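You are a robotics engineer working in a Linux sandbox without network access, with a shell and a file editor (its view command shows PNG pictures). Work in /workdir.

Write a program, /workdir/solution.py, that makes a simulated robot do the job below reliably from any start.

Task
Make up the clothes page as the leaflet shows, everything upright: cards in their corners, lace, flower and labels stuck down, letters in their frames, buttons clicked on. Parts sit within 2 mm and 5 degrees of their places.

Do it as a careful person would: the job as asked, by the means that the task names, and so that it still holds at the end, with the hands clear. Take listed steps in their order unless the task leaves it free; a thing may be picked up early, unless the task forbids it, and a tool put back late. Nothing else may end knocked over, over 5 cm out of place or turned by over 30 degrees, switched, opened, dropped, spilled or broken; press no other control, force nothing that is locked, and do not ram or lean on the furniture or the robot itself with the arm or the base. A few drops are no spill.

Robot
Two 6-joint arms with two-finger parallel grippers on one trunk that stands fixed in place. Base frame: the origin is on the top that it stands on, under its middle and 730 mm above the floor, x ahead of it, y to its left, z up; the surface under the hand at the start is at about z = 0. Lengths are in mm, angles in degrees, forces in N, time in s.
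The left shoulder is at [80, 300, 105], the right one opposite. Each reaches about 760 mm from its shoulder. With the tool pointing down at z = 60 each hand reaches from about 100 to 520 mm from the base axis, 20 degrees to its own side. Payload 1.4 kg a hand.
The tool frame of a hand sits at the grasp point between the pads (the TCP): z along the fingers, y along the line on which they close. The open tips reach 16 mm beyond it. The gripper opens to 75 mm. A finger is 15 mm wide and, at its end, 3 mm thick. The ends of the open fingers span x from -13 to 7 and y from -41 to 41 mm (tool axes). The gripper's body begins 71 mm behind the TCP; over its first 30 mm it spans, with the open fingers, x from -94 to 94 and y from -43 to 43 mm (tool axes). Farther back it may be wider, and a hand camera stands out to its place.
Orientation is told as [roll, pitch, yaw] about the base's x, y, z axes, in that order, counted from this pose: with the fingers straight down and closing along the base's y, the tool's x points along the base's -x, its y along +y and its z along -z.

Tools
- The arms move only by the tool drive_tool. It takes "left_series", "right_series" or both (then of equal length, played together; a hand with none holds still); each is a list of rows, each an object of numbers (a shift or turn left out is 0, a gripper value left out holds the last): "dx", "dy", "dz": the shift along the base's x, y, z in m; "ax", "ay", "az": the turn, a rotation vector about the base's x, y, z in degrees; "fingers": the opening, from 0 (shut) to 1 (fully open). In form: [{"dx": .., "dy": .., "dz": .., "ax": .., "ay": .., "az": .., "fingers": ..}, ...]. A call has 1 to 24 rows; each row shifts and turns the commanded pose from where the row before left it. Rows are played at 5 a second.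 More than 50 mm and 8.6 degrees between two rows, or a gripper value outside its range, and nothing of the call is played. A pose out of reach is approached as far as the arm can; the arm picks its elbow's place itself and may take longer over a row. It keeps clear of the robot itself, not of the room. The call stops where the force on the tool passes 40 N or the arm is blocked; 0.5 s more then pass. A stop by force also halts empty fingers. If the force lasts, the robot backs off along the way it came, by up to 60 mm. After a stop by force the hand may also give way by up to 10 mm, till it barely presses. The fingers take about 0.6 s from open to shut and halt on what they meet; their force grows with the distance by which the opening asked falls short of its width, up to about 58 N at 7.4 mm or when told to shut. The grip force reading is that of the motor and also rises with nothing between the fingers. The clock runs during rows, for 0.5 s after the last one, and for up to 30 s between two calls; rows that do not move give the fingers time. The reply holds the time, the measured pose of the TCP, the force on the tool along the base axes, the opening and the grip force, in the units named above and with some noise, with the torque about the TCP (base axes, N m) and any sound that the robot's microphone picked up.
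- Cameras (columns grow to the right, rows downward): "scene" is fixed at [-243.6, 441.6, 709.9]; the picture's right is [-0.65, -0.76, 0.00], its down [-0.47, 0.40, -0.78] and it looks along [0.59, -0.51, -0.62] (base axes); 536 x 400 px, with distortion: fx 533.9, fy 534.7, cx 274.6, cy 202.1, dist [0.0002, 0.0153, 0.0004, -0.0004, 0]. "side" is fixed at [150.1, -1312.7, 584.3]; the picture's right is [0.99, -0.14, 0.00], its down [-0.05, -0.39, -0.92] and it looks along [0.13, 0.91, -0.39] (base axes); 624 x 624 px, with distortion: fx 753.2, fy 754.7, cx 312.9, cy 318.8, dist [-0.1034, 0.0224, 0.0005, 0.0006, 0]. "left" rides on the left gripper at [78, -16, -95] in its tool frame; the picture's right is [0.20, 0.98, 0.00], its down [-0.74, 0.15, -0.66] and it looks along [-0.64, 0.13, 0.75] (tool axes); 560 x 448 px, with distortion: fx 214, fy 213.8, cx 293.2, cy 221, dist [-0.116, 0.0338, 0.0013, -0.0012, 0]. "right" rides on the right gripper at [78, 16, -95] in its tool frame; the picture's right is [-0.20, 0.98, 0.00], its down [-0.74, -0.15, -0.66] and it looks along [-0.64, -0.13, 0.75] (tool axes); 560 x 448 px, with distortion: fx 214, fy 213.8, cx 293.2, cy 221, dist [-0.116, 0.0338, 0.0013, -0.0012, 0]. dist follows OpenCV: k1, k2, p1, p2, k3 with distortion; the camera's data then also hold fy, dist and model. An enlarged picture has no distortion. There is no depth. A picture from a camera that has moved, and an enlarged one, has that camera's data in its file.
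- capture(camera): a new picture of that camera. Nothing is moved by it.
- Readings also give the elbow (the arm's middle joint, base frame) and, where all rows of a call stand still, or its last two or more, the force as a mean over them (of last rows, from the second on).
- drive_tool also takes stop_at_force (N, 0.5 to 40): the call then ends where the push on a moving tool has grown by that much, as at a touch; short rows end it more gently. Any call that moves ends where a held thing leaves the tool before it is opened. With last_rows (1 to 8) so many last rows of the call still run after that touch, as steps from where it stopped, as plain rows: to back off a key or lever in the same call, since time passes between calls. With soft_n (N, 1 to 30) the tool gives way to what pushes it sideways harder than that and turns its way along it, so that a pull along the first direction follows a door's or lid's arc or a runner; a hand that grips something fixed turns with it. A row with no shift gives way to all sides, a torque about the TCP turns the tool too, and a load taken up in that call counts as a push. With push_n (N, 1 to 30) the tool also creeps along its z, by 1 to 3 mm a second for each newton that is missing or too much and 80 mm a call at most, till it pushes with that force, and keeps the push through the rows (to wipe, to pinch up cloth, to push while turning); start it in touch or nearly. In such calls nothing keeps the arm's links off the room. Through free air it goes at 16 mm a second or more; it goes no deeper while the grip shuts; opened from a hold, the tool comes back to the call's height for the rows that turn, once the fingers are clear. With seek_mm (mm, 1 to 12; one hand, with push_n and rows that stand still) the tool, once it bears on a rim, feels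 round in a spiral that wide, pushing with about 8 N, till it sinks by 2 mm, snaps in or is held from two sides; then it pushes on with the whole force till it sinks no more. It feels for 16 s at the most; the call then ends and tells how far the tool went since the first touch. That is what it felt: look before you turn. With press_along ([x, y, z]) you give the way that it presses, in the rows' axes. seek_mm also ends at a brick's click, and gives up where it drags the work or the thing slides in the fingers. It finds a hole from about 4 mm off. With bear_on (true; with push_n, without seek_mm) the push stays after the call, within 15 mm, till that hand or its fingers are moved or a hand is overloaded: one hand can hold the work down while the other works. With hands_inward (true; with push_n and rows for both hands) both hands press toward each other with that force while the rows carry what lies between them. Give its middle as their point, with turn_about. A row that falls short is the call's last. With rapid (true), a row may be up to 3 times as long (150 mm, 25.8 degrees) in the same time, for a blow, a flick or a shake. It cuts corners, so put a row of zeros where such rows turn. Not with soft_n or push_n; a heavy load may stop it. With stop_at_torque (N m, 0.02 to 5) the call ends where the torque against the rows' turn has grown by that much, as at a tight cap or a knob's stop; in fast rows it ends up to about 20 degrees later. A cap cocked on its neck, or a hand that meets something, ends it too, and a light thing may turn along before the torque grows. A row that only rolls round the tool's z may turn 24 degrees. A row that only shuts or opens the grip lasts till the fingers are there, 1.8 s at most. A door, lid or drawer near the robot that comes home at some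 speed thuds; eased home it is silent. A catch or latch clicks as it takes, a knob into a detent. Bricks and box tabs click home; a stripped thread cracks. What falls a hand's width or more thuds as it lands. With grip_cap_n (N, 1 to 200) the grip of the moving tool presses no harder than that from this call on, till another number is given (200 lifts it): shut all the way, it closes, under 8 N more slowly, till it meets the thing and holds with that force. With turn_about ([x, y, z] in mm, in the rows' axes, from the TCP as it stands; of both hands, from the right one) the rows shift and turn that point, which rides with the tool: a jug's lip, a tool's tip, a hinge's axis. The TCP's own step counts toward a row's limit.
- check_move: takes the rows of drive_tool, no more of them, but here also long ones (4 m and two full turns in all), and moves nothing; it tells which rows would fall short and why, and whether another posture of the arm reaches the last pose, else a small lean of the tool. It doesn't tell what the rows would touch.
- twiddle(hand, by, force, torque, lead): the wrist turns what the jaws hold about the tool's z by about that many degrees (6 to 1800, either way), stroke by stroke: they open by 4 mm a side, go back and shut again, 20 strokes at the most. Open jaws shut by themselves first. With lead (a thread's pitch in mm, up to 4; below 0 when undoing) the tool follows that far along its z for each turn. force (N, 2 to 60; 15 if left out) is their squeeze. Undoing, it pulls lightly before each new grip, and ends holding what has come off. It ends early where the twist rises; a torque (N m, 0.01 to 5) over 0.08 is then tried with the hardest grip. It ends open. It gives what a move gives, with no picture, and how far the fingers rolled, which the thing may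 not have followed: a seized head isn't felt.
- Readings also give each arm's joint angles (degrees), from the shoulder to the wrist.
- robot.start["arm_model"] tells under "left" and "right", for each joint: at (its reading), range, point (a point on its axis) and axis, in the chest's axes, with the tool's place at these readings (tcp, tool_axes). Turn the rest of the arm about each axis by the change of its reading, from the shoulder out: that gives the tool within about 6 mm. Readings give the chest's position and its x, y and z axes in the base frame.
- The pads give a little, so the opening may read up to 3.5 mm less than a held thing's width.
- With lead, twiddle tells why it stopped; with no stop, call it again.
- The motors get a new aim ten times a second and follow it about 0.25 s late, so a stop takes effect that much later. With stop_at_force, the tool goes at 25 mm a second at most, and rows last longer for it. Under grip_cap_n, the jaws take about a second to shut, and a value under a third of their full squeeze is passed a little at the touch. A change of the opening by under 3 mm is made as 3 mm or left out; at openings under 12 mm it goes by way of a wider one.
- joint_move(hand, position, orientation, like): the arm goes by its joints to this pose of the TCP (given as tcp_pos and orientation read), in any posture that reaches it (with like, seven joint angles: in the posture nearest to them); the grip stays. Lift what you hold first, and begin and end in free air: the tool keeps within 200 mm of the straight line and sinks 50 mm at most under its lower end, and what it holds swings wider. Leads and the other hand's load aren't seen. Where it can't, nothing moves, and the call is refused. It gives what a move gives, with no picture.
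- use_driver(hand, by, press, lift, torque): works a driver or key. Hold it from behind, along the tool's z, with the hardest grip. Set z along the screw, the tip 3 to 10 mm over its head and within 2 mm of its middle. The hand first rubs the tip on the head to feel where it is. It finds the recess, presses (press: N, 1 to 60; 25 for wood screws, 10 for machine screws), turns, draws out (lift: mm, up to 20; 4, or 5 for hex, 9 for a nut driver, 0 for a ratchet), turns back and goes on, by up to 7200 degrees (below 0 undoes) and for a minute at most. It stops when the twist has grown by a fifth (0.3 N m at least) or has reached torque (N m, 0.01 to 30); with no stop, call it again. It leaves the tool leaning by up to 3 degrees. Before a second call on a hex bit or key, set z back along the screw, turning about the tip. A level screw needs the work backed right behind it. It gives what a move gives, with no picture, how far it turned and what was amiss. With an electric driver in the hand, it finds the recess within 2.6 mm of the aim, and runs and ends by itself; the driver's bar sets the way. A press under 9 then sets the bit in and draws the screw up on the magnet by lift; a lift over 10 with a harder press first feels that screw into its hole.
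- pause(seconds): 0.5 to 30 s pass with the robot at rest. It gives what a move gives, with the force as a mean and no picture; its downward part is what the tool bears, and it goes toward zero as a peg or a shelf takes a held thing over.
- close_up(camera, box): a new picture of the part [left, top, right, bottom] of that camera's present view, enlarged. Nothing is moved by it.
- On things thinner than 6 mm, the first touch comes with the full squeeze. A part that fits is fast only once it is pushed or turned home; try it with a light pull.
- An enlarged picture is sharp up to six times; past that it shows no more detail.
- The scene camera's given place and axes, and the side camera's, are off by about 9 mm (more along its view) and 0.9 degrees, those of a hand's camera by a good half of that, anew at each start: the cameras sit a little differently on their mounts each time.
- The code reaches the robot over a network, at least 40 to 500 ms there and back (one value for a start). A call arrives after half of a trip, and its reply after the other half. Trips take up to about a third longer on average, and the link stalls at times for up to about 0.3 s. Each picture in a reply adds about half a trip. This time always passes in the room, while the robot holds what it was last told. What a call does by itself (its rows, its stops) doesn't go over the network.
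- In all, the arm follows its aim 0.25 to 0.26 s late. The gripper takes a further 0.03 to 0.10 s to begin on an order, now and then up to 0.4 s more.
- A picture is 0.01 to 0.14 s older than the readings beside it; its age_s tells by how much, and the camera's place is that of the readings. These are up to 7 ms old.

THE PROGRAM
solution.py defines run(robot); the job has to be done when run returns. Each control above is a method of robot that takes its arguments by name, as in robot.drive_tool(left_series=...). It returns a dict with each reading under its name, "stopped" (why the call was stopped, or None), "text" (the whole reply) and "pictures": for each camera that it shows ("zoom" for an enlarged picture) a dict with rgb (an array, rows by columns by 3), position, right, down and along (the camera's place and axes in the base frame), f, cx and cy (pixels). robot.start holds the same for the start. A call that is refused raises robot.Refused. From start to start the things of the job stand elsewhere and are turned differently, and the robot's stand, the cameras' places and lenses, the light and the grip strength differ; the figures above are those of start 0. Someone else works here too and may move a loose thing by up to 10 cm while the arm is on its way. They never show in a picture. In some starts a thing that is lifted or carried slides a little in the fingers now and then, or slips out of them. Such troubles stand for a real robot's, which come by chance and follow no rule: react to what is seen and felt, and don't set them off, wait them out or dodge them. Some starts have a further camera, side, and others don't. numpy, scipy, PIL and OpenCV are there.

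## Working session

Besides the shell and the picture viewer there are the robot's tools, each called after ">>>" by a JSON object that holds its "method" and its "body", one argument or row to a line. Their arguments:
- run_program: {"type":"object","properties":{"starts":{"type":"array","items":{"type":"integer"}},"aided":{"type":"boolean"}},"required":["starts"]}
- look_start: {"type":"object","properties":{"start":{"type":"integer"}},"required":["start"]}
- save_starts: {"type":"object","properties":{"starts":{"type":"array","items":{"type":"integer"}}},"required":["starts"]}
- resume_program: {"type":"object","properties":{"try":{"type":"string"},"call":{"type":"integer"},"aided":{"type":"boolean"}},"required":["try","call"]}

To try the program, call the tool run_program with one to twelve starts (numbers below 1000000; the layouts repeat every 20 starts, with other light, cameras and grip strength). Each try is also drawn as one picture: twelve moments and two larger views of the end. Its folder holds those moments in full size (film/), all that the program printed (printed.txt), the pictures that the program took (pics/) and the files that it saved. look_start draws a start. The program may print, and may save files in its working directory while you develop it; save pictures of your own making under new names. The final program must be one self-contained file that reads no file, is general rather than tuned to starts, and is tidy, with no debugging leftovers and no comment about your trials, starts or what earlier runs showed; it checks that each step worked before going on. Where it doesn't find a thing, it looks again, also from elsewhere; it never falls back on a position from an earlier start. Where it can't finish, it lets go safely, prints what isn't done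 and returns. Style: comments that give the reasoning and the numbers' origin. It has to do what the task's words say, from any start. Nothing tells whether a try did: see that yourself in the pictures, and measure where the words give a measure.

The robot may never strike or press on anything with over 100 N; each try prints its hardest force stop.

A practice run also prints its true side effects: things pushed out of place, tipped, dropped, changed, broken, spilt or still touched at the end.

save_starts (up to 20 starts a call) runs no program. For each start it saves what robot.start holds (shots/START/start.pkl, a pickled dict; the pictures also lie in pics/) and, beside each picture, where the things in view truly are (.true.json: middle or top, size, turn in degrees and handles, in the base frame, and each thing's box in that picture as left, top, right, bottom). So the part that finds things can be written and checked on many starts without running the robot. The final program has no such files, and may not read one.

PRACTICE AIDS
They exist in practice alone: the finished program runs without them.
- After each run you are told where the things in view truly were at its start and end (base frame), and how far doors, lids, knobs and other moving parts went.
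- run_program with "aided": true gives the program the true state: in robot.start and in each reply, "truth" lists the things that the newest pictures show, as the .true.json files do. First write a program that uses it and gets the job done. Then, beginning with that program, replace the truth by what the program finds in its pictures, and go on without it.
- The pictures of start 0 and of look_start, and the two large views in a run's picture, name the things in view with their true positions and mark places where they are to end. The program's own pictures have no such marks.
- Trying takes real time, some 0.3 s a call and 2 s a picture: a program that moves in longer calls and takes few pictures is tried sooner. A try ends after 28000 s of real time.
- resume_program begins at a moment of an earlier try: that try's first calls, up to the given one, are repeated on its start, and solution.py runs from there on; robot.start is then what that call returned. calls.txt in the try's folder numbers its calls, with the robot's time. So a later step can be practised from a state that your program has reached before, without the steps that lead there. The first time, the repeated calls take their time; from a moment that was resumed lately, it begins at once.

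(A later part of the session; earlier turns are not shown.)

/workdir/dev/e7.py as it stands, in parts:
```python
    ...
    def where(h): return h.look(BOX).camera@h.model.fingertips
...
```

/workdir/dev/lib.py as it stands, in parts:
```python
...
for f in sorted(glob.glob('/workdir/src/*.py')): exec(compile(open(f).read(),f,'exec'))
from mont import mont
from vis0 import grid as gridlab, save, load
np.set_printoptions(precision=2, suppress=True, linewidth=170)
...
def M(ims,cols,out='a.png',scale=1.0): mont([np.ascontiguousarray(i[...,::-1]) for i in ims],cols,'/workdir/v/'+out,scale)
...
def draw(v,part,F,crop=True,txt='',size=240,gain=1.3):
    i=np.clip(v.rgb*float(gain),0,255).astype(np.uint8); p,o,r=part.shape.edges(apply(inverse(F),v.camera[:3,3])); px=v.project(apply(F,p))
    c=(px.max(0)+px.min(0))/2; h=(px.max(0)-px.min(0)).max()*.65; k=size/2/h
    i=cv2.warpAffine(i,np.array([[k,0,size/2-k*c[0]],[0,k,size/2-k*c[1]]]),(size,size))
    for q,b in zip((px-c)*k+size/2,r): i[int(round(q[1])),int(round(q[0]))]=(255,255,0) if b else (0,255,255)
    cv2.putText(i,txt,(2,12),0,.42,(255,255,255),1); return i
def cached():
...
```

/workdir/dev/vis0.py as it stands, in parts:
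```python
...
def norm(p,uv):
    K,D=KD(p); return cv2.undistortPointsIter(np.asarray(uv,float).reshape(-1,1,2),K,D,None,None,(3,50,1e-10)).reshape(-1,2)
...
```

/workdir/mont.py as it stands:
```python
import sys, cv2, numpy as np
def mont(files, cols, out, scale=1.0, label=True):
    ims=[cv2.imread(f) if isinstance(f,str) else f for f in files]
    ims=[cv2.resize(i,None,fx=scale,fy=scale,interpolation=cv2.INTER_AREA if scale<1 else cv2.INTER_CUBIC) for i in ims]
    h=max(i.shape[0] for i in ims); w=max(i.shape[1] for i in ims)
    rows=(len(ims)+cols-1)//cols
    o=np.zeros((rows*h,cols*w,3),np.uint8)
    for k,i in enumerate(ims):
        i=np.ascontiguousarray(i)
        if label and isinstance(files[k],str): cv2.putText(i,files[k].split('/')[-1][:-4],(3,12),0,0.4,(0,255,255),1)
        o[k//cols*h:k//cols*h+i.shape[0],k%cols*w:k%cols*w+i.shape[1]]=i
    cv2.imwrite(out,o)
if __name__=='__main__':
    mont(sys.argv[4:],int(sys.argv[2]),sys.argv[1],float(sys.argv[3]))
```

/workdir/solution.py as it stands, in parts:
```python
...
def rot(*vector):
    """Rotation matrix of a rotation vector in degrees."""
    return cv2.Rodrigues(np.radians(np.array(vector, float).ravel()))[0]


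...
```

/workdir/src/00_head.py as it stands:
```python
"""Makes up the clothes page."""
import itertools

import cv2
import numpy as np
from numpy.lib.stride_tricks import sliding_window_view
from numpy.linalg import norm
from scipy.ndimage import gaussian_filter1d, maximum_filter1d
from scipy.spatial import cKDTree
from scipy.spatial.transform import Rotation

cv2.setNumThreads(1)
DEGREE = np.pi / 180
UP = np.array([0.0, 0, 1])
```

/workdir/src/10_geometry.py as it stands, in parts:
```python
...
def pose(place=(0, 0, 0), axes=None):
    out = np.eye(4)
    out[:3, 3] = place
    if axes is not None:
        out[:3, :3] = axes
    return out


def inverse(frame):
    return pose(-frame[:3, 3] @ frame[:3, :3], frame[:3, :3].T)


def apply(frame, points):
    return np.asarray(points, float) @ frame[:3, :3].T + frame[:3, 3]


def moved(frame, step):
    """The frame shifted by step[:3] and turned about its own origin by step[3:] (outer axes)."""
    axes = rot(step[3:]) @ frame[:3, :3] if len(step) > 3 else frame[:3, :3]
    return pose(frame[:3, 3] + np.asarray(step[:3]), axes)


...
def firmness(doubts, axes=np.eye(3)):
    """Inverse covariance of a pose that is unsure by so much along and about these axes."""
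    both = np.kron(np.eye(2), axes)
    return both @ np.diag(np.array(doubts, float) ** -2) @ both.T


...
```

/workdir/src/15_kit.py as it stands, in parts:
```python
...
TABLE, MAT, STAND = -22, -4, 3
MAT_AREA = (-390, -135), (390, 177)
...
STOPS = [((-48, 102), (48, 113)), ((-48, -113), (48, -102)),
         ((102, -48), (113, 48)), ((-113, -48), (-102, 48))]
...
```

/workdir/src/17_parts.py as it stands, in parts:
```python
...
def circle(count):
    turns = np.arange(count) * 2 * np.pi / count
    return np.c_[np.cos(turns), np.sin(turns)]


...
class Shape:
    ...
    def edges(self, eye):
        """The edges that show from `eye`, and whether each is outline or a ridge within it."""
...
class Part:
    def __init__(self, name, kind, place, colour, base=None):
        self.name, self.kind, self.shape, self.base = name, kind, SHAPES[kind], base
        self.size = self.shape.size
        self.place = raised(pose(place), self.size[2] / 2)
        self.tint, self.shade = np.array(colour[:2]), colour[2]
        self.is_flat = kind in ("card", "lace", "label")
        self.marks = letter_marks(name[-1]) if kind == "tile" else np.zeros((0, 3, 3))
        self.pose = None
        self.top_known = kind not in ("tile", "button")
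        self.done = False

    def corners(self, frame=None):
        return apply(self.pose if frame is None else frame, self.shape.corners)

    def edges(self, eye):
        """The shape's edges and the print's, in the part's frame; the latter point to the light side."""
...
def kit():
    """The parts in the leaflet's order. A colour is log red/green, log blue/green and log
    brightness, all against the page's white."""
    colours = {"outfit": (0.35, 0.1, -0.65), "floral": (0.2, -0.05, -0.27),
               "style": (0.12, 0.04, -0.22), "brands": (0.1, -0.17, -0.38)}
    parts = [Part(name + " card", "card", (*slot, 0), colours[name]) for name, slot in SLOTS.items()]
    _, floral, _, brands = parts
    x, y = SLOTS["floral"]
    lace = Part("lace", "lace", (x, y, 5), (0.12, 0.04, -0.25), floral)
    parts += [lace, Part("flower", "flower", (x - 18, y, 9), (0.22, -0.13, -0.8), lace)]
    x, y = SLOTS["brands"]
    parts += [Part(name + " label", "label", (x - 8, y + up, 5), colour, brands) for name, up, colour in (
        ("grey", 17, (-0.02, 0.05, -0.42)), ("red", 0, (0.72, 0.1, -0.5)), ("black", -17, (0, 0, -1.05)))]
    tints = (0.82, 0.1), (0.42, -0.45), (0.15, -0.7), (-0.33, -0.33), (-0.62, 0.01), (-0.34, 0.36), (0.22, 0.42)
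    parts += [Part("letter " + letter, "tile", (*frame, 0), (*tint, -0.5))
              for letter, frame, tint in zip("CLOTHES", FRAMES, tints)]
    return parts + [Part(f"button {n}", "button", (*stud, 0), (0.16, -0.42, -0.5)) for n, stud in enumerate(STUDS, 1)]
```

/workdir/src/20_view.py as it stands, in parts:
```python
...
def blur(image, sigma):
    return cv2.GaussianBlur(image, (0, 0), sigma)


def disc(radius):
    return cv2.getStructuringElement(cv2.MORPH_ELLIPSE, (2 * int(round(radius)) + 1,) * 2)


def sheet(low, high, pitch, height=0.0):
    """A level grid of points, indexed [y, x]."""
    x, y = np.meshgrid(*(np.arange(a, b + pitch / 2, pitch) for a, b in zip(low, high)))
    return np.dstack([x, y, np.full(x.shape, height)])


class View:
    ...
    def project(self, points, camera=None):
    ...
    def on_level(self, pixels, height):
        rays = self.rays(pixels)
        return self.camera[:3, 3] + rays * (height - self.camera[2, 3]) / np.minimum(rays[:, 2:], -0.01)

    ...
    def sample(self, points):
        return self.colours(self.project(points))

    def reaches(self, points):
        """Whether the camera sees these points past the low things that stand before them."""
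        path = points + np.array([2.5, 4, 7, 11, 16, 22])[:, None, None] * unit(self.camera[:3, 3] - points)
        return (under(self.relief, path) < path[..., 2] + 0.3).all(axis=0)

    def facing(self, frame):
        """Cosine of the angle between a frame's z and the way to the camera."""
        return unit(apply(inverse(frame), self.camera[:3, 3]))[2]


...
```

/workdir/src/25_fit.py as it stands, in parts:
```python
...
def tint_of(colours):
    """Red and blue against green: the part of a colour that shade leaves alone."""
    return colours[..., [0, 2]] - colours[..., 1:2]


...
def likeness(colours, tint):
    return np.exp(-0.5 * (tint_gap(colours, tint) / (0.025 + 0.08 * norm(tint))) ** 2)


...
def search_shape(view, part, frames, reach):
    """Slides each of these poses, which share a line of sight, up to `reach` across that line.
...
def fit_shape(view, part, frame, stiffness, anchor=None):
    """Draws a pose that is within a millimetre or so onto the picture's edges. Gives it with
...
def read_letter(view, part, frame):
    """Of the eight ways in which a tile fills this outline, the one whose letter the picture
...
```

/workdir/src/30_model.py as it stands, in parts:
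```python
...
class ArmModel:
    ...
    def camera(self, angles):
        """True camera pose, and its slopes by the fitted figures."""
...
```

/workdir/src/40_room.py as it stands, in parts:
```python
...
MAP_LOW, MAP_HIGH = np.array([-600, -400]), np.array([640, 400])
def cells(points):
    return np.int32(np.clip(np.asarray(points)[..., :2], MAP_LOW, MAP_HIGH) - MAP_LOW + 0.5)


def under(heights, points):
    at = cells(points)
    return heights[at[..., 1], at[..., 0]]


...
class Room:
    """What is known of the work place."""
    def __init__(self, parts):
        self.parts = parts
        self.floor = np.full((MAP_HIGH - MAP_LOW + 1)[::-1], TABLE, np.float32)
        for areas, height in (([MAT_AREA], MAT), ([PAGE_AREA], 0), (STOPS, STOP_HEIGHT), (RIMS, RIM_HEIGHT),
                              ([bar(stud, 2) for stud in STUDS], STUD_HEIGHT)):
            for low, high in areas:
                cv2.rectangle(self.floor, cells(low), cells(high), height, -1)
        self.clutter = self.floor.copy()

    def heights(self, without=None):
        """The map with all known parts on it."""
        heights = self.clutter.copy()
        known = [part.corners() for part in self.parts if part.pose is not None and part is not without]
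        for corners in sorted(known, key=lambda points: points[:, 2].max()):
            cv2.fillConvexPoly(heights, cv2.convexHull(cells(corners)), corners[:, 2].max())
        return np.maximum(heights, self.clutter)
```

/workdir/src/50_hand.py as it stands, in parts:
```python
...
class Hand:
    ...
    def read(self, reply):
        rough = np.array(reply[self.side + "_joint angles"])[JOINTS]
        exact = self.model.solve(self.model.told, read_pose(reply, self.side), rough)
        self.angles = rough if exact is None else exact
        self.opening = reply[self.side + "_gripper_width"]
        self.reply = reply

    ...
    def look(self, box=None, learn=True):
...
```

```bash
cd /workdir; sed -i 's/(0.16, -0.42, -0.5)/(0.15, -0.39, -0.5)/' src/17_parts.py
cat > src/42_find.py <<'E'


# ---------------------------------------------------------------------------------------------
# Finding parts
# ---------------------------------------------------------------------------------------------

MAT_TINT, TABLE_TINT = np.array([-0.21, -0.01]), np.array([0.07, -0.16])


def is_bare(colours):
    """Whether a colour is the mat's, the table's or a blend of the two."""
    tints, span = tint_of(colours) - MAT_TINT, TABLE_TINT - MAT_TINT
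    return norm(tints - np.clip(tints @ span / (span @ span), -0.1, 1.1)[..., None] * span, axis=-1) < 0.055


def opened(mask, radius):
    return cv2.morphologyEx(np.uint8(mask), cv2.MORPH_OPEN, disc(radius))


def candidates(view, room, spot):
    """Yields (part, point on a line of sight) where a wide picture may show a missing part.
    Parts that the caller finds meanwhile are left out from then on."""
    pitch = 1.5
    grid = sheet(spot[:2] - (190, 150), spot[:2] + (190, 150), pitch)
    colours, seen = view.sample(grid)
    colours = blur(colours, 0.7)
    on_page = np.abs(grid).max(axis=2) < STOPS[0][1][1] + 3
    things = opened(seen & ~on_page & ~is_bare(colours), 2)

    def taken():
        mask = np.zeros_like(things)
        for part in room.parts:
            if part.pose is not None and norm(part.pose[:3, 3] - spot) < 280:
                shadow = (view.on_level(view.project(part.corners()), 0) - grid[0, 0])[:, :2] / pitch
                cv2.fillConvexPoly(mask, cv2.convexHull(np.int32(np.clip(shadow, -999, 999))), 1)
        return cv2.dilate(mask, disc(2)) > 0

    # Flat parts are islands of about the right area and colour.
    _, islands, stats, middles = cv2.connectedComponentsWithStats(things & ~taken())
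    for number, (x, y) in enumerate(np.int32(middles[1:]), 1):
        fitting = [part for part in room.parts
                   if part.is_flat and 0.75 < stats[number, 4] * pitch ** 2 / part.size[:2].prod() < 2.6]
        for part in sorted(fitting, key=lambda part: colour_gap(part, colours[islands == number]))[:2]:
            if part.pose is None and not taken()[y, x] and colour_gap(part, colours[islands == number]) < 0.3:
                yield part, grid[y, x]

    # The others are spots of their own tint, outside anything as big as the cloth or the leaflet.
    seen &= opened(things, 19 / pitch) == 0
    for part in room.parts:
        if part.pose is None and not part.is_flat:
            like = np.float32(likeness(colours, part.tint) * (seen & ~taken()))
            strength = blur(like, 4 / pitch) - blur(like, 12 / pitch)
            peaks = (strength == cv2.dilate(strength, disc(9))) & (strength > 0.25)
            for point in grid[peaks][np.argsort(-strength[peaks])[:3]]:
                if part.pose is None:
                    yield part, point


def colour_gap(part, colours):
    """How unlike a part these colours are on average; shade counts little."""
    mean = colours.reshape(-1, 3).mean(axis=0)
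    return np.hypot(norm(tint_of(mean) - part.tint), 0.2 * (mean.mean() - part.shade))


def face_points(part, share):
    """A grid on the middle of a part's top."""
    half = part.size[:2] / 2 * share
    return sheet(-half, half, half.min() / 6, part.size[2] / 2).reshape(-1, 3)


def foot_of(part, frame):
    return part.corners(frame)[:, 2].min()


def lies(part, leaning):
    """Turns in which a part may lie, one for each way that it can look."""
    if part.is_flat:
        # Until its print is known, a part counts as laid out for the reader, give or take 90 degrees.
        limit = 180 if len(part.marks) else 90
        tips = [rot(*(tip * way), 0) for tip in (8, 20) for way in circle(4)] if leaning else [np.eye(3)]
        return [rot(0, 0, yaw) @ tip for yaw in range(-limit, limit, 3) for tip in tips]
    tips = (15, 30, 45, 60, 75) if leaning else (0, 90)
    return [rot(0, 0, yaw) @ rot(tip, 0, 0) for tip in tips
            for yaw in range(0, {0: 1 if part.shape.is_round else 90, 90: 180}.get(tip, 360), 6 + 4 * leaning)]


def recognise(view, room, part, point, reach):
    """The pose of a part that lies somewhere within `reach` of a line of sight, or None."""
    pixel = view.project(point)
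    levels = {float(under(room.floor, view.on_level(pixel, height))[0]) for height in (8, TABLE)}
    levels |= {STAND} if part.on_stand else set()
    plain = part if part.kind != "tile" else part.unlettered()
    best, quality = None, 0.0
    for leaning in (False, True):
        frames = [pose(view.on_level(pixel, level - foot_of(part, pose(axes=axes)))[0], axes)
                  for level in levels for axes in lies(part, leaning)]
        for score, frame in search_shape(view, plain, frames, reach)[:5]:
            frame, share = fit_shape(view, plain, frame, loosely(part, 3, 10 if leaning else 0.3))
            # A leaning pose has more ways to fit, so it has to fit clearly better.
            if score * share > quality * (1.15 if leaning else 1):
                best, quality = frame, score * share
        if not 0.15 < quality < 0.55:
            break
    if quality < 0.3:
        return None
    colours, seen = view.sample(apply(best, face_points(part, 0.9)))
    if part.is_flat and (seen.mean() < 0.8 or any(
            other.kind == part.kind and colour_gap(other, colours[seen]) < colour_gap(part, colours[seen])
            for other in room.parts)):
        return None
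    return set_down(view, plain, best)


def loosely(part, height, tilt):
    """Ties for a fit. Of the flower only the pearl is fitted, which tells no turn and no distance."""
    return firmness([5, 5, 0.05, 0.01, 0.01, 0.01] if part.kind == "flower" else [5, 5, height, tilt, tilt, 8])


def set_down(view, part, frame):
    """Size tells distance only to a few millimetres, so the part is slid along the line of
    sight onto the nearest thing that can bear it."""
    foot = foot_of(part, frame)
    levels = np.unique(under(view.relief, frame[:3, 3] + sheet((-6, -6), (6, 6), 3)))
    rise = min(levels - foot, key=abs)
    if part.on_stand and (abs(STAND - foot) < 5 or part.kind == "flower"):
        rise = STAND - foot
    elif abs(rise) > 5:
        return frame
    sight = view.camera[:3, 3] - frame[:3, 3]
    return fit_shape(view, part, moved(frame, sight * rise / sight[2]), loosely(part, 0.1, 0.3))[0]


def track(view, part, frame, stiffness, turns, reach=6):
    """A part's pose near a known one, perhaps turned by one of `turns`; None if it isn't there."""
    frames = [moved(frame, np.r_[0, 0, 0, turn]) for turn in turns]
    score, nearest = search_shape(view, part, frames, reach)[0]
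    found, share = fit_shape(view, part, nearest, stiffness, frame)
    return found if score > 0.2 and share > 0.5 else None


def find_top(view, part):
    """Turns the pose of a tile or button within its outline to suit the face that shows.
    Gives False if no face shows well enough to tell."""
    frame = part.pose if view.facing(part.pose) > 0 else part.pose @ pose(axes=rot(180, 0, 0))
    points = apply(frame, face_points(part, 0.6 if part.kind == "tile" else 0.42))
    colours, seen = view.sample(points)
    seen &= view.reaches(points)
    if view.facing(frame) < 0.25 or seen.mean() < 0.6:
        return False
    dark, middle, light = np.percentile(colours[seen].mean(axis=1), (6, 50, 94))
    if part.kind == "tile":
        lettered = read_letter(view, part, frame)
        if lettered is None and light - dark > 0.35:
            return False
        underside, frame = lettered is None, frame if lettered is None else lettered
    else:
        underside = middle - dark > 0.25      # the socket is a dark hole
    part.pose = frame @ pose(axes=rot(180 * underside, 0, 0))
    return True
E
python - <<'E'
s=open('/workdir/src/17_parts.py').read()
s=s.replace('''        self.top_known = kind not in ("tile", "button")
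        self.done = False
''','''        self.tumbles = kind in ("tile", "button")
        self.on_stand = not self.tumbles
        self.done = False

    def unlettered(self):
        twin = copy.copy(self)
        twin.marks = self.marks[:0]
        return twin
''')
open('/workdir/src/17_parts.py','w').write(s)
s=open('/workdir/src/00_head.py').read().replace("import itertools","import copy\nimport itertools"); open('/workdir/src/00_head.py','w').write(s)
s=open('/workdir/src/40_room.py').read()
s=s.replace('''        self.clutter = self.floor.copy()
''','''        self.fixed = self.floor.copy()
        self.clutter = self.floor.copy()
        self.table = sheet(MAP_LOW, MAP_HIGH, 2, TABLE)
        self.seen, self.bare = np.zeros((2, *self.table.shape[:2]), bool)

    def add(self, corners, height):
        """Enters a thing that stays where it is."""
        top = np.full_like(self.fixed, TABLE)
        cv2.fillConvexPoly(top, cv2.convexHull(cells(corners)), height)
        self.fixed = np.maximum(self.fixed, top)

    def note(self, view):
        """Enters as clutter whatever big patch of the table no picture has shown bare."""
        colours, seen = view.sample(self.table)
        seen &= norm(self.table - view.camera[:3, 3], axis=2) < 420
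        self.seen |= seen
        self.bare |= opened(seen & is_bare(blur(colours, 0.7)), 2) > 0
        covered = opened(self.seen & ~self.bare & (self.floor[::2, ::2] == TABLE), 9)
        # Beside the mat that is a crumpled cloth; behind it, the leaflet, leaning back by 30 degrees.
        behind = (self.table[..., 1] > MAT_AREA[1][1]) & (abs(self.table[..., 0]) < MAT_AREA[1][0])
        leaflet = np.maximum.accumulate(covered * behind * (self.table[..., 1] < MAT_AREA[1][1] + 50), axis=0)
        rise = np.where(behind, 1.8 * 2 * np.cumsum(leaflet, axis=0),
                        np.minimum(4 * 2 * cv2.distanceTransform(covered, cv2.DIST_L2, 3), 45))
        self.clutter = cv2.resize(np.float32(TABLE + rise), self.floor.shape[::-1])
''').replace("heights = self.clutter.copy()","heights = self.floor.copy()").replace("return np.maximum(heights, self.clutter)","return np.maximum(heights, np.maximum(self.fixed, self.clutter))")
open('/workdir/src/40_room.py','w').write(s)
E
cat > /tmp/a.py <<'E'
exec(open('/workdir/dev/lib.py').read()); from buttons import BUT
ims=[]; bad=[]
for s,V,T in cached():
    P=kit(); room=Room(P); out=[]; t0=time.time()
    for v in V:
        if v.e['tag'][0]!='survey': continue
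        o=1 if v.e['side']=='right' else -1; x,y=((100,140),(130,-10),(130,-150),(360,-150),(360,0),(330,150))[v.e['tag'][1]]; spot=np.array([o*x,y,0.])
        room.note(v)
        Z=[z for z in V if z.e['tag'][0]=='far' and norm(z.camera[:3,3]-v.camera[:3,3])<5]
        for p,pt in candidates(v,room,spot):
            z=[z for z in Z if np.abs(z.project(pt)/z.size-.5).max()<.22]
            if not z: out.append(f'{p.name[-1] if p.tumbles else p.name[:4]}?({pt[0]:.0f},{pt[1]:.0f})' if p.kind!='button' else ''); continue
            z=z[0]; z.relief=room.heights(p); p.pose=recognise(z,room,p,pt,12 if p.is_flat else 8); tr=T[z.e['tag'][1]]
            if p.pose is None: out.append(f'{p.name}:REJ({tr["name"]})'); bad.append(cv2.resize(z.rgb,(240,240))); continue
            k=find_top(z,p) if p.tumbles else True
            e=p.pose[:3,3]-tr['p']; tilt=np.degrees(np.arccos(p.pose[2,2].clip(-1,1)))
            if norm(e)>3.5 or abs(tilt-tr['tilt'])>4 or not k: out.append(f'{p.name}:{e.round()} t{tilt:.0f}/{tr["tilt"]} {k}'); bad.append(draw(z,p,p.pose,txt=f'{s} {p.name}'))
    print(s,round(time.time()-t0),[p.name for p in P if p.pose is None and p.kind!='button'],*[o for o in out if o])
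    h=room.heights()[::-2,::2]; ims.append(cv2.applyColorMap(np.uint8(np.clip((h+22)*3,0,255)),cv2.COLORMAP_TURBO)[...,::-1])
M(ims[:6],2); M(bad,6,'b.png')
E
timeout 900 python /tmp/a.py
```

```text
Traceback (most recent call last):
  File "/tmp/a.py", line 17, in <module>
    if norm(e)>3.5 or abs(tilt-tr['tilt'])>4 or not k: out.append(f'{p.name}:{e.round()} t{tilt:.0f}/{tr["tilt"]} {k}'); bad.append(draw(z,p,p.pose,txt=f'{s} {p.name}'))
                                                                                                                                    ~~~~^^^^^^^^^^^^^^^^^^^^^^^^^^^^^^^^
  File "<string>", line 43, in draw
ValueError: not enough values to unpack (expected 3, got 2)
```

View /workdir/v/a.png

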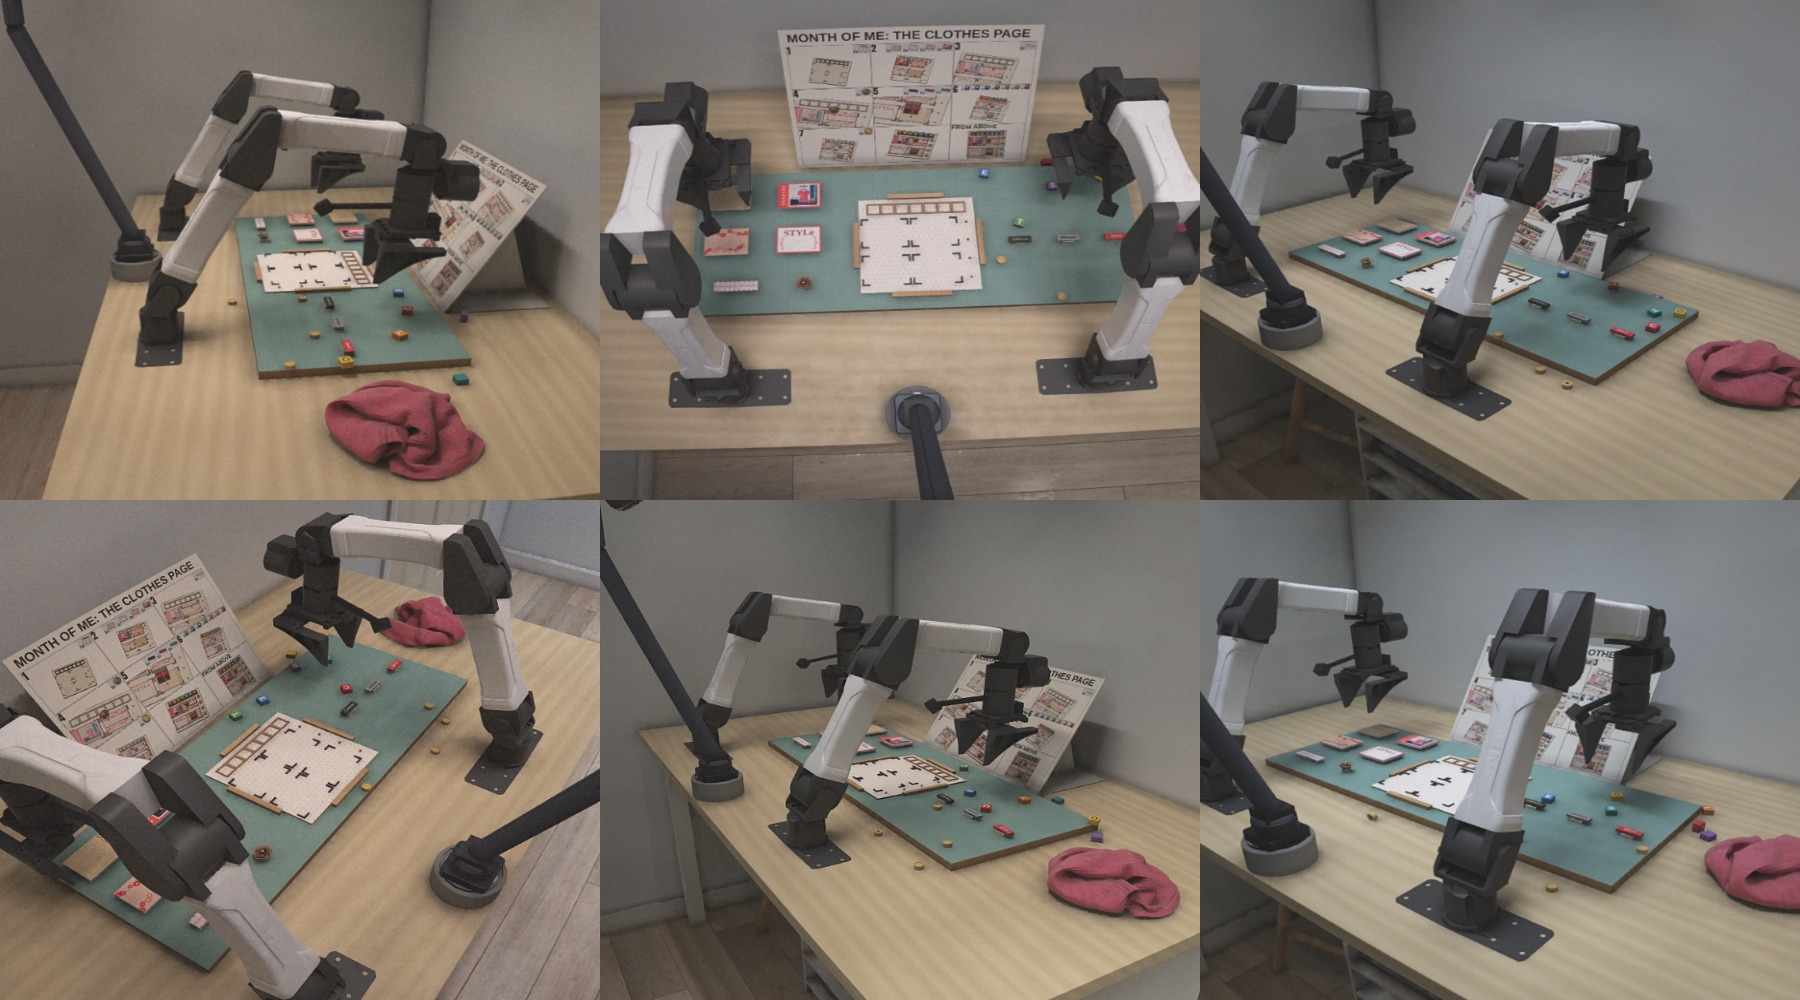

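View /workdir/v/b.png

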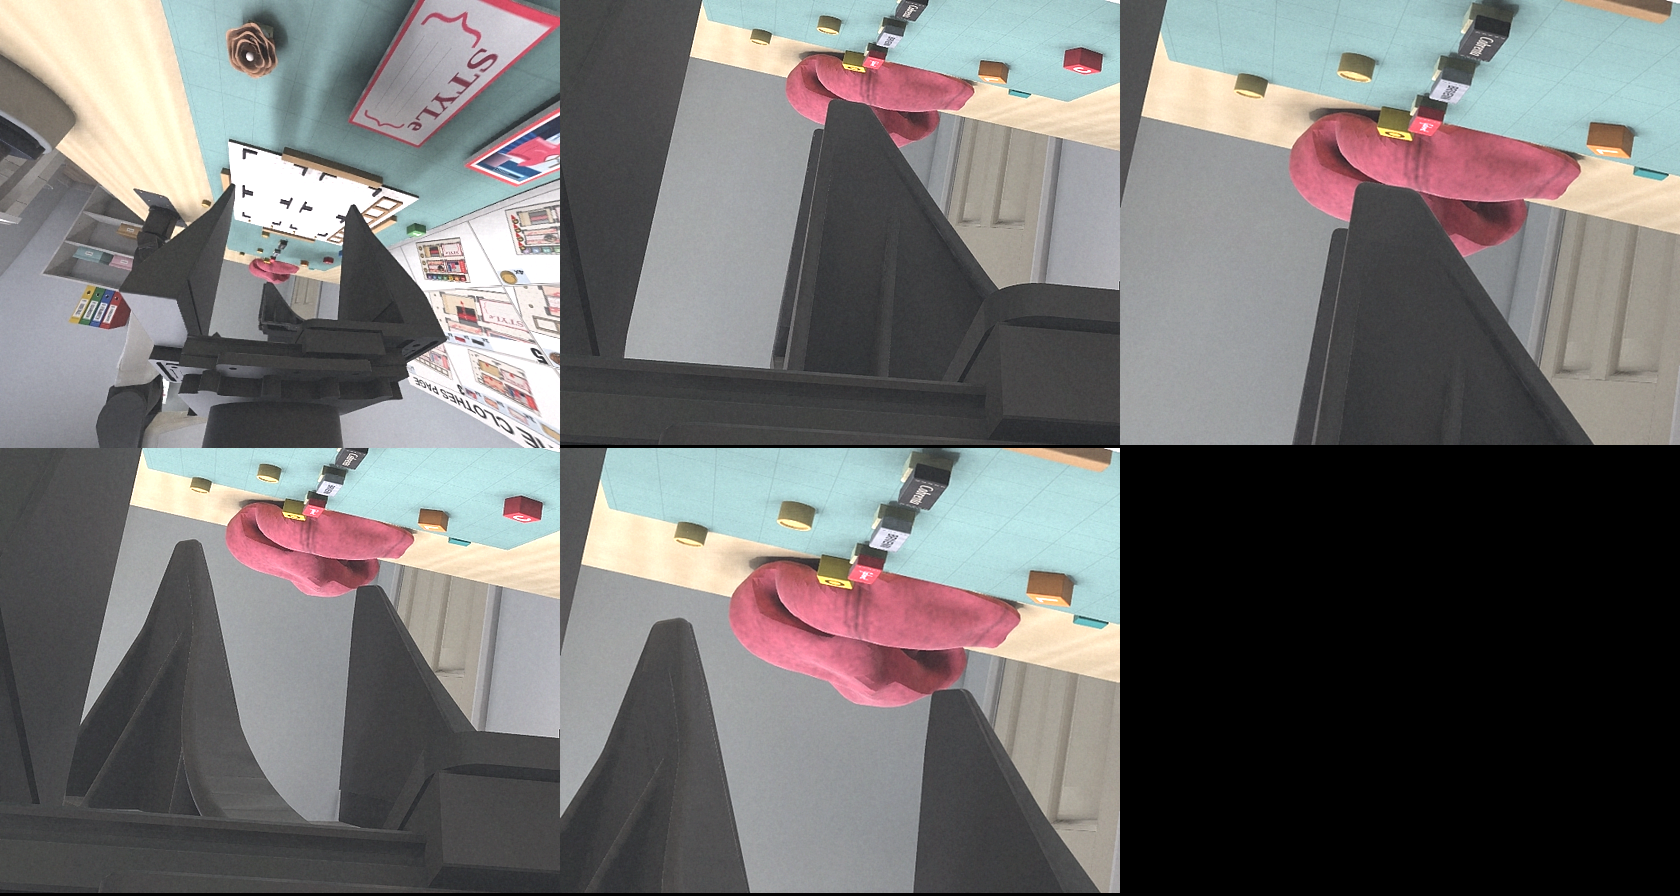

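```bash
cd /workdir; rm -f v/*.png; python - <<'E'
s=open('/workdir/dev/lib.py').read()
s=s.replace("p,o,r=part.shape.edges(apply(inverse(F),v.camera[:3,3])); px=v.project(apply(F,p))","p,r=part.edges(apply(inverse(F),v.camera[:3,3])); px=v.project(apply(F,p[:,0]))").replace("(255,255,0) if b else (0,255,255)","((255,255,0),(0,255,255),(0,0,255))[b]")
s=s.replace("from mont import mont","from mont import mont\nfor f in glob.glob('/workdir/v/a.png'): os.remove(f)")
open('/workdir/dev/lib.py','w').write(s)
E
sed -i "s/^M(ims\[:6\],2).*/M([cv2.resize(i,(372,240)) for i in ims[:4]]+bad,4)/" /tmp/a.py; timeout 900 python /tmp/a.py
```

```text
1 3 ['brands card', 'flower'] grey?(264,131) blac?(264,131) grey label:REJ(letter tile) flow?(117,290) C?(-4,222) S?(261,128) grey?(264,4) grey?(261,128) O?(297,140) S?(261,128) grey?(186,-244) lace?(286,-237) outf?(522,-38) O?(224,-84) O?(216,-156) O?(298,150) H?(354,90) S?(262,129) outf?(485,68) styl?(179,243) bran?(179,243) lace?(-209,29) flow?(90,89) lace?(-308,17) style card:[-0.  3. -7.] t0/0 True flow?(-198,-70) lace?(-298,-76) flow?(-196,-76) flow?(-310,0) bran?(-415,-254) flow?(-192,-72) flow?(-350,0) flow?(-302,0) bran?(-180,240) button 1:REJ(brands card) button 2:REJ(brands card) button 3:REJ(brands card) button 4:REJ(brands card)
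2 3 ['brands card', 'flower'] grey?(249,124) blac?(249,124) grey label:REJ(letter tile) red ?(243,182) C?(246,182) C?(-4,222) T?(176,40) S?(248,122) grey?(264,4) grey?(249,124) S?(249,122) lace?(246,-244) C?(494,-45) O?(233,-122) C?(500,99) letter L:[ 0. -0.  0.] t90/90 False O?(338,146) S?(246,123) outf?(482,51) styl?(179,242) bran?(179,242) letter C:[-2.  0.  0.] t90/90 False styl?(-209,29) lace?(-209,29) lace?(-308,17) flow?(-198,-67) lace?(-299,-76) flow?(-200,-76) flow?(-190,-74) flow?(-350,0) bran?(-180,240) button 1:REJ(brands card) button 2:REJ(brands card) button 3:REJ(brands card) button 4:REJ(brands card)
6 2 ['brands card', 'letter S'] grey?(279,65) blac?(279,65) grey label:REJ(letter tile) flow?(159,242) C?(-4,222) L?(122,290) S?(280,62) grey?(262,4) grey?(282,66) L?(320,89) O?(268,-55) H?(308,140) S?(280,64) grey?(297,-237) O?(220,-82) O?(267,-54) outf?(520,-36) flow?(342,0) O?(220,-84) O?(197,-171) O?(268,-54) C?(550,90) L?(324,92) H?(312,138) S?(280,63) outf?(479,56) styl?(179,242) bran?(179,242) S?(280,70) outfit card:[-3.  2. -0.] t0/0 True flow?(90,88) lace?(-298,-79) lace?(-306,18) lace?(-298,-76) bran?(-388,-246) bran?(-181,243)
7 3 ['brands card'] grey?(-24,128) grey?(246,161) blac?(246,161) flow?(-90,83) C?(-10,228) O?(290,136) E?(-16,125) S?(243,158) grey?(264,4) grey?(-24,128) O?(292,140) E?(-20,130) grey?(192,-244) lace?(286,-238) O?(284,-129) outf?(522,-36) flow?(485,-42) O?(186,-106) L?(408,94) O?(290,136) outf?(484,52) styl?(176,244) bran?(176,244) letter H:[1. 4. 2.] t45/90 False lace?(-209,30) flow?(28,258) flow?(31,290) flow?(52,290) lace?(-308,18) style card:[-2.  3. -7.] t0/0 True lace?(-299,-76) lace?(-410,-250) bran?(-182,243) button 1:REJ(brands card) button 1:REJ(brands card) button 2:REJ(brands card) button 2:REJ(brands card) button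 3:REJ(brands card) button 3:REJ(brands card) button 4:REJ(brands card) button 4:REJ(brands card)
9 3 ['brands card', 'flower', 'letter S'] grey?(232,65) blac?(232,65) flow?(156,244) flow?(116,290) flow?(-90,86) C?(-4,222) O?(273,47) E?(-45,162) S?(230,65) grey?(264,4) grey label:[-6. -8. 12.] t24/0 True flow?(-39,72) O?(276,52) O?(252,-62) lace?(222,-240) O?(12,-124) O?(252,-60) O?(192,-158) outf?(516,-33) O?(208,-158) O?(252,-60) C?(407,96) S?(234,60) outf?(485,66) styl?(179,242) bran?(179,242) flow?(90,89) flow?(70,276) flow?(-107,252) lace?(-308,18) flow?(-198,-72) lace?(-298,-75) flow?(-194,-63) flow?(-200,-76) flow?(-320,0) bran?(-475,-258) flow?(-186,-75) flow?(-352,0) flow?(-301,0) bran?(-178,240) button 1:REJ(brands card) button 1:REJ(brands card) button 2:REJ(brands card) button 2:REJ(brands card) button 3:REJ(brands card) button 3:REJ(brands card) button 4:REJ(brands card) button 4:REJ(brands card)
12 3 ['brands card', 'flower', 'letter O'] grey?(267,-1) blac?(267,-1) blac?(148,252) grey?(148,252) flow?(146,242) flow?(153,268) flow?(116,282) C?(-9,221) O?(255,77) T?(-30,125) T?(-26,290) grey?(264,4) L?(320,118) O?(252,80) O?(194,-46) T?(-33,130) lace?(224,-240) O?(300,-148) O?(194,-45) outf?(516,-32) O?(194,-45) O?(316,-148) C?(382,128) L?(320,120) O?(245,82) S?(380,87) outf?(485,69) styl?(176,242) bran?(176,242) lace?(-209,29) flow?(-128,238) flow?(-124,254) button 1:REJ(letter tile) button 2:REJ(letter tile) button 3:REJ(letter tile) button 4:REJ(letter tile) lace?(-308,18) flow?(-198,-70) lace?(-299,-75) flow?(-192,-69) flow?(-306,0) bran?(-476,-258) flow?(-187,-74) flow?(-354,0) bran?(-181,238) button 1:REJ(brands card) button 2:REJ(brands card) button 3:REJ(brands card) button 4:REJ(brands card)
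14 3 ['brands card'] flow?(141,290) flow?(182,276) flow?(32,248) C?(16,226) T?(-40,132) grey?(264,4) O?(130,-24) T?(-44,136) lace?(290,-236) O?(298,-174) O?(249,-128) outf?(518,-34) flow?(344,0) O?(250,-128) O?(206,-176) H?(404,-36) S?(410,112) outf?(484,68) styl?(188,244) bran?(188,244) flow?(140,249) lace?(-209,30) lace?(-308,18) lace?(-299,-76) lace?(-415,-250) bran?(-172,238) button 1:REJ(brands card) button 2:REJ(brands card) button 3:REJ(brands card) button 4:REJ(brands card)
16 4 ['brands card', 'letter S'] flow?(15,250) flow?(180,270) flow?(9,272) C?(15,224) O?(270,116) O?(152,290) grey?(264,4) grey label:REJ(letter tile) O?(270,119) H?(282,54) grey?(244,-244) O?(310,-171) outf?(522,-38) flow?(346,0) O?(226,-106) flower:REJ(letter tile) letter C:[-21.  21.   3.] t90/180 False O?(263,122) O?(383,-27) outf?(484,51) styl?(188,242) bran?(188,242) flow?(140,244) S?(426,90) outfit card:[-4.  1. -0.] t0/0 True lace?(-308,18) lace?(-299,-75) bran?(-170,242) button 1:REJ(brands card) button 1:REJ(brands card) button 2:REJ(brands card) button 2:REJ(brands card) button 3:REJ(brands card) button 3:REJ(brands card) button 4:REJ(brands card) button 4:REJ(brands card)
18 3 ['brands card'] grey?(-27,134) grey?(270,182) blac?(270,182) blac?(123,256) grey?(123,256) C?(-15,227) E?(-22,132) S?(272,184) grey?(262,4) O?(290,-74) H?(320,102) E?(-24,131) lace?(258,-238) outf?(521,-38) C?(419,-18) O?(200,-177) red label:REJ(letter tile) O?(378,104) H?(324,100) outf?(482,51) styl?(174,243) bran?(174,243) letter S:[-1.  1.  0.] t89/90 False styl?(-209,28) lace?(-209,28) button 1:REJ(letter tile) button 2:REJ(letter tile) button 3:REJ(letter tile) button 4:REJ(letter tile) lace?(-308,18) lace?(-299,-76) bran?(-409,-250) bran?(-184,242) button 1:REJ(brands card) button 2:REJ(brands card) button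 3:REJ(brands card) button 4:REJ(brands card)
```

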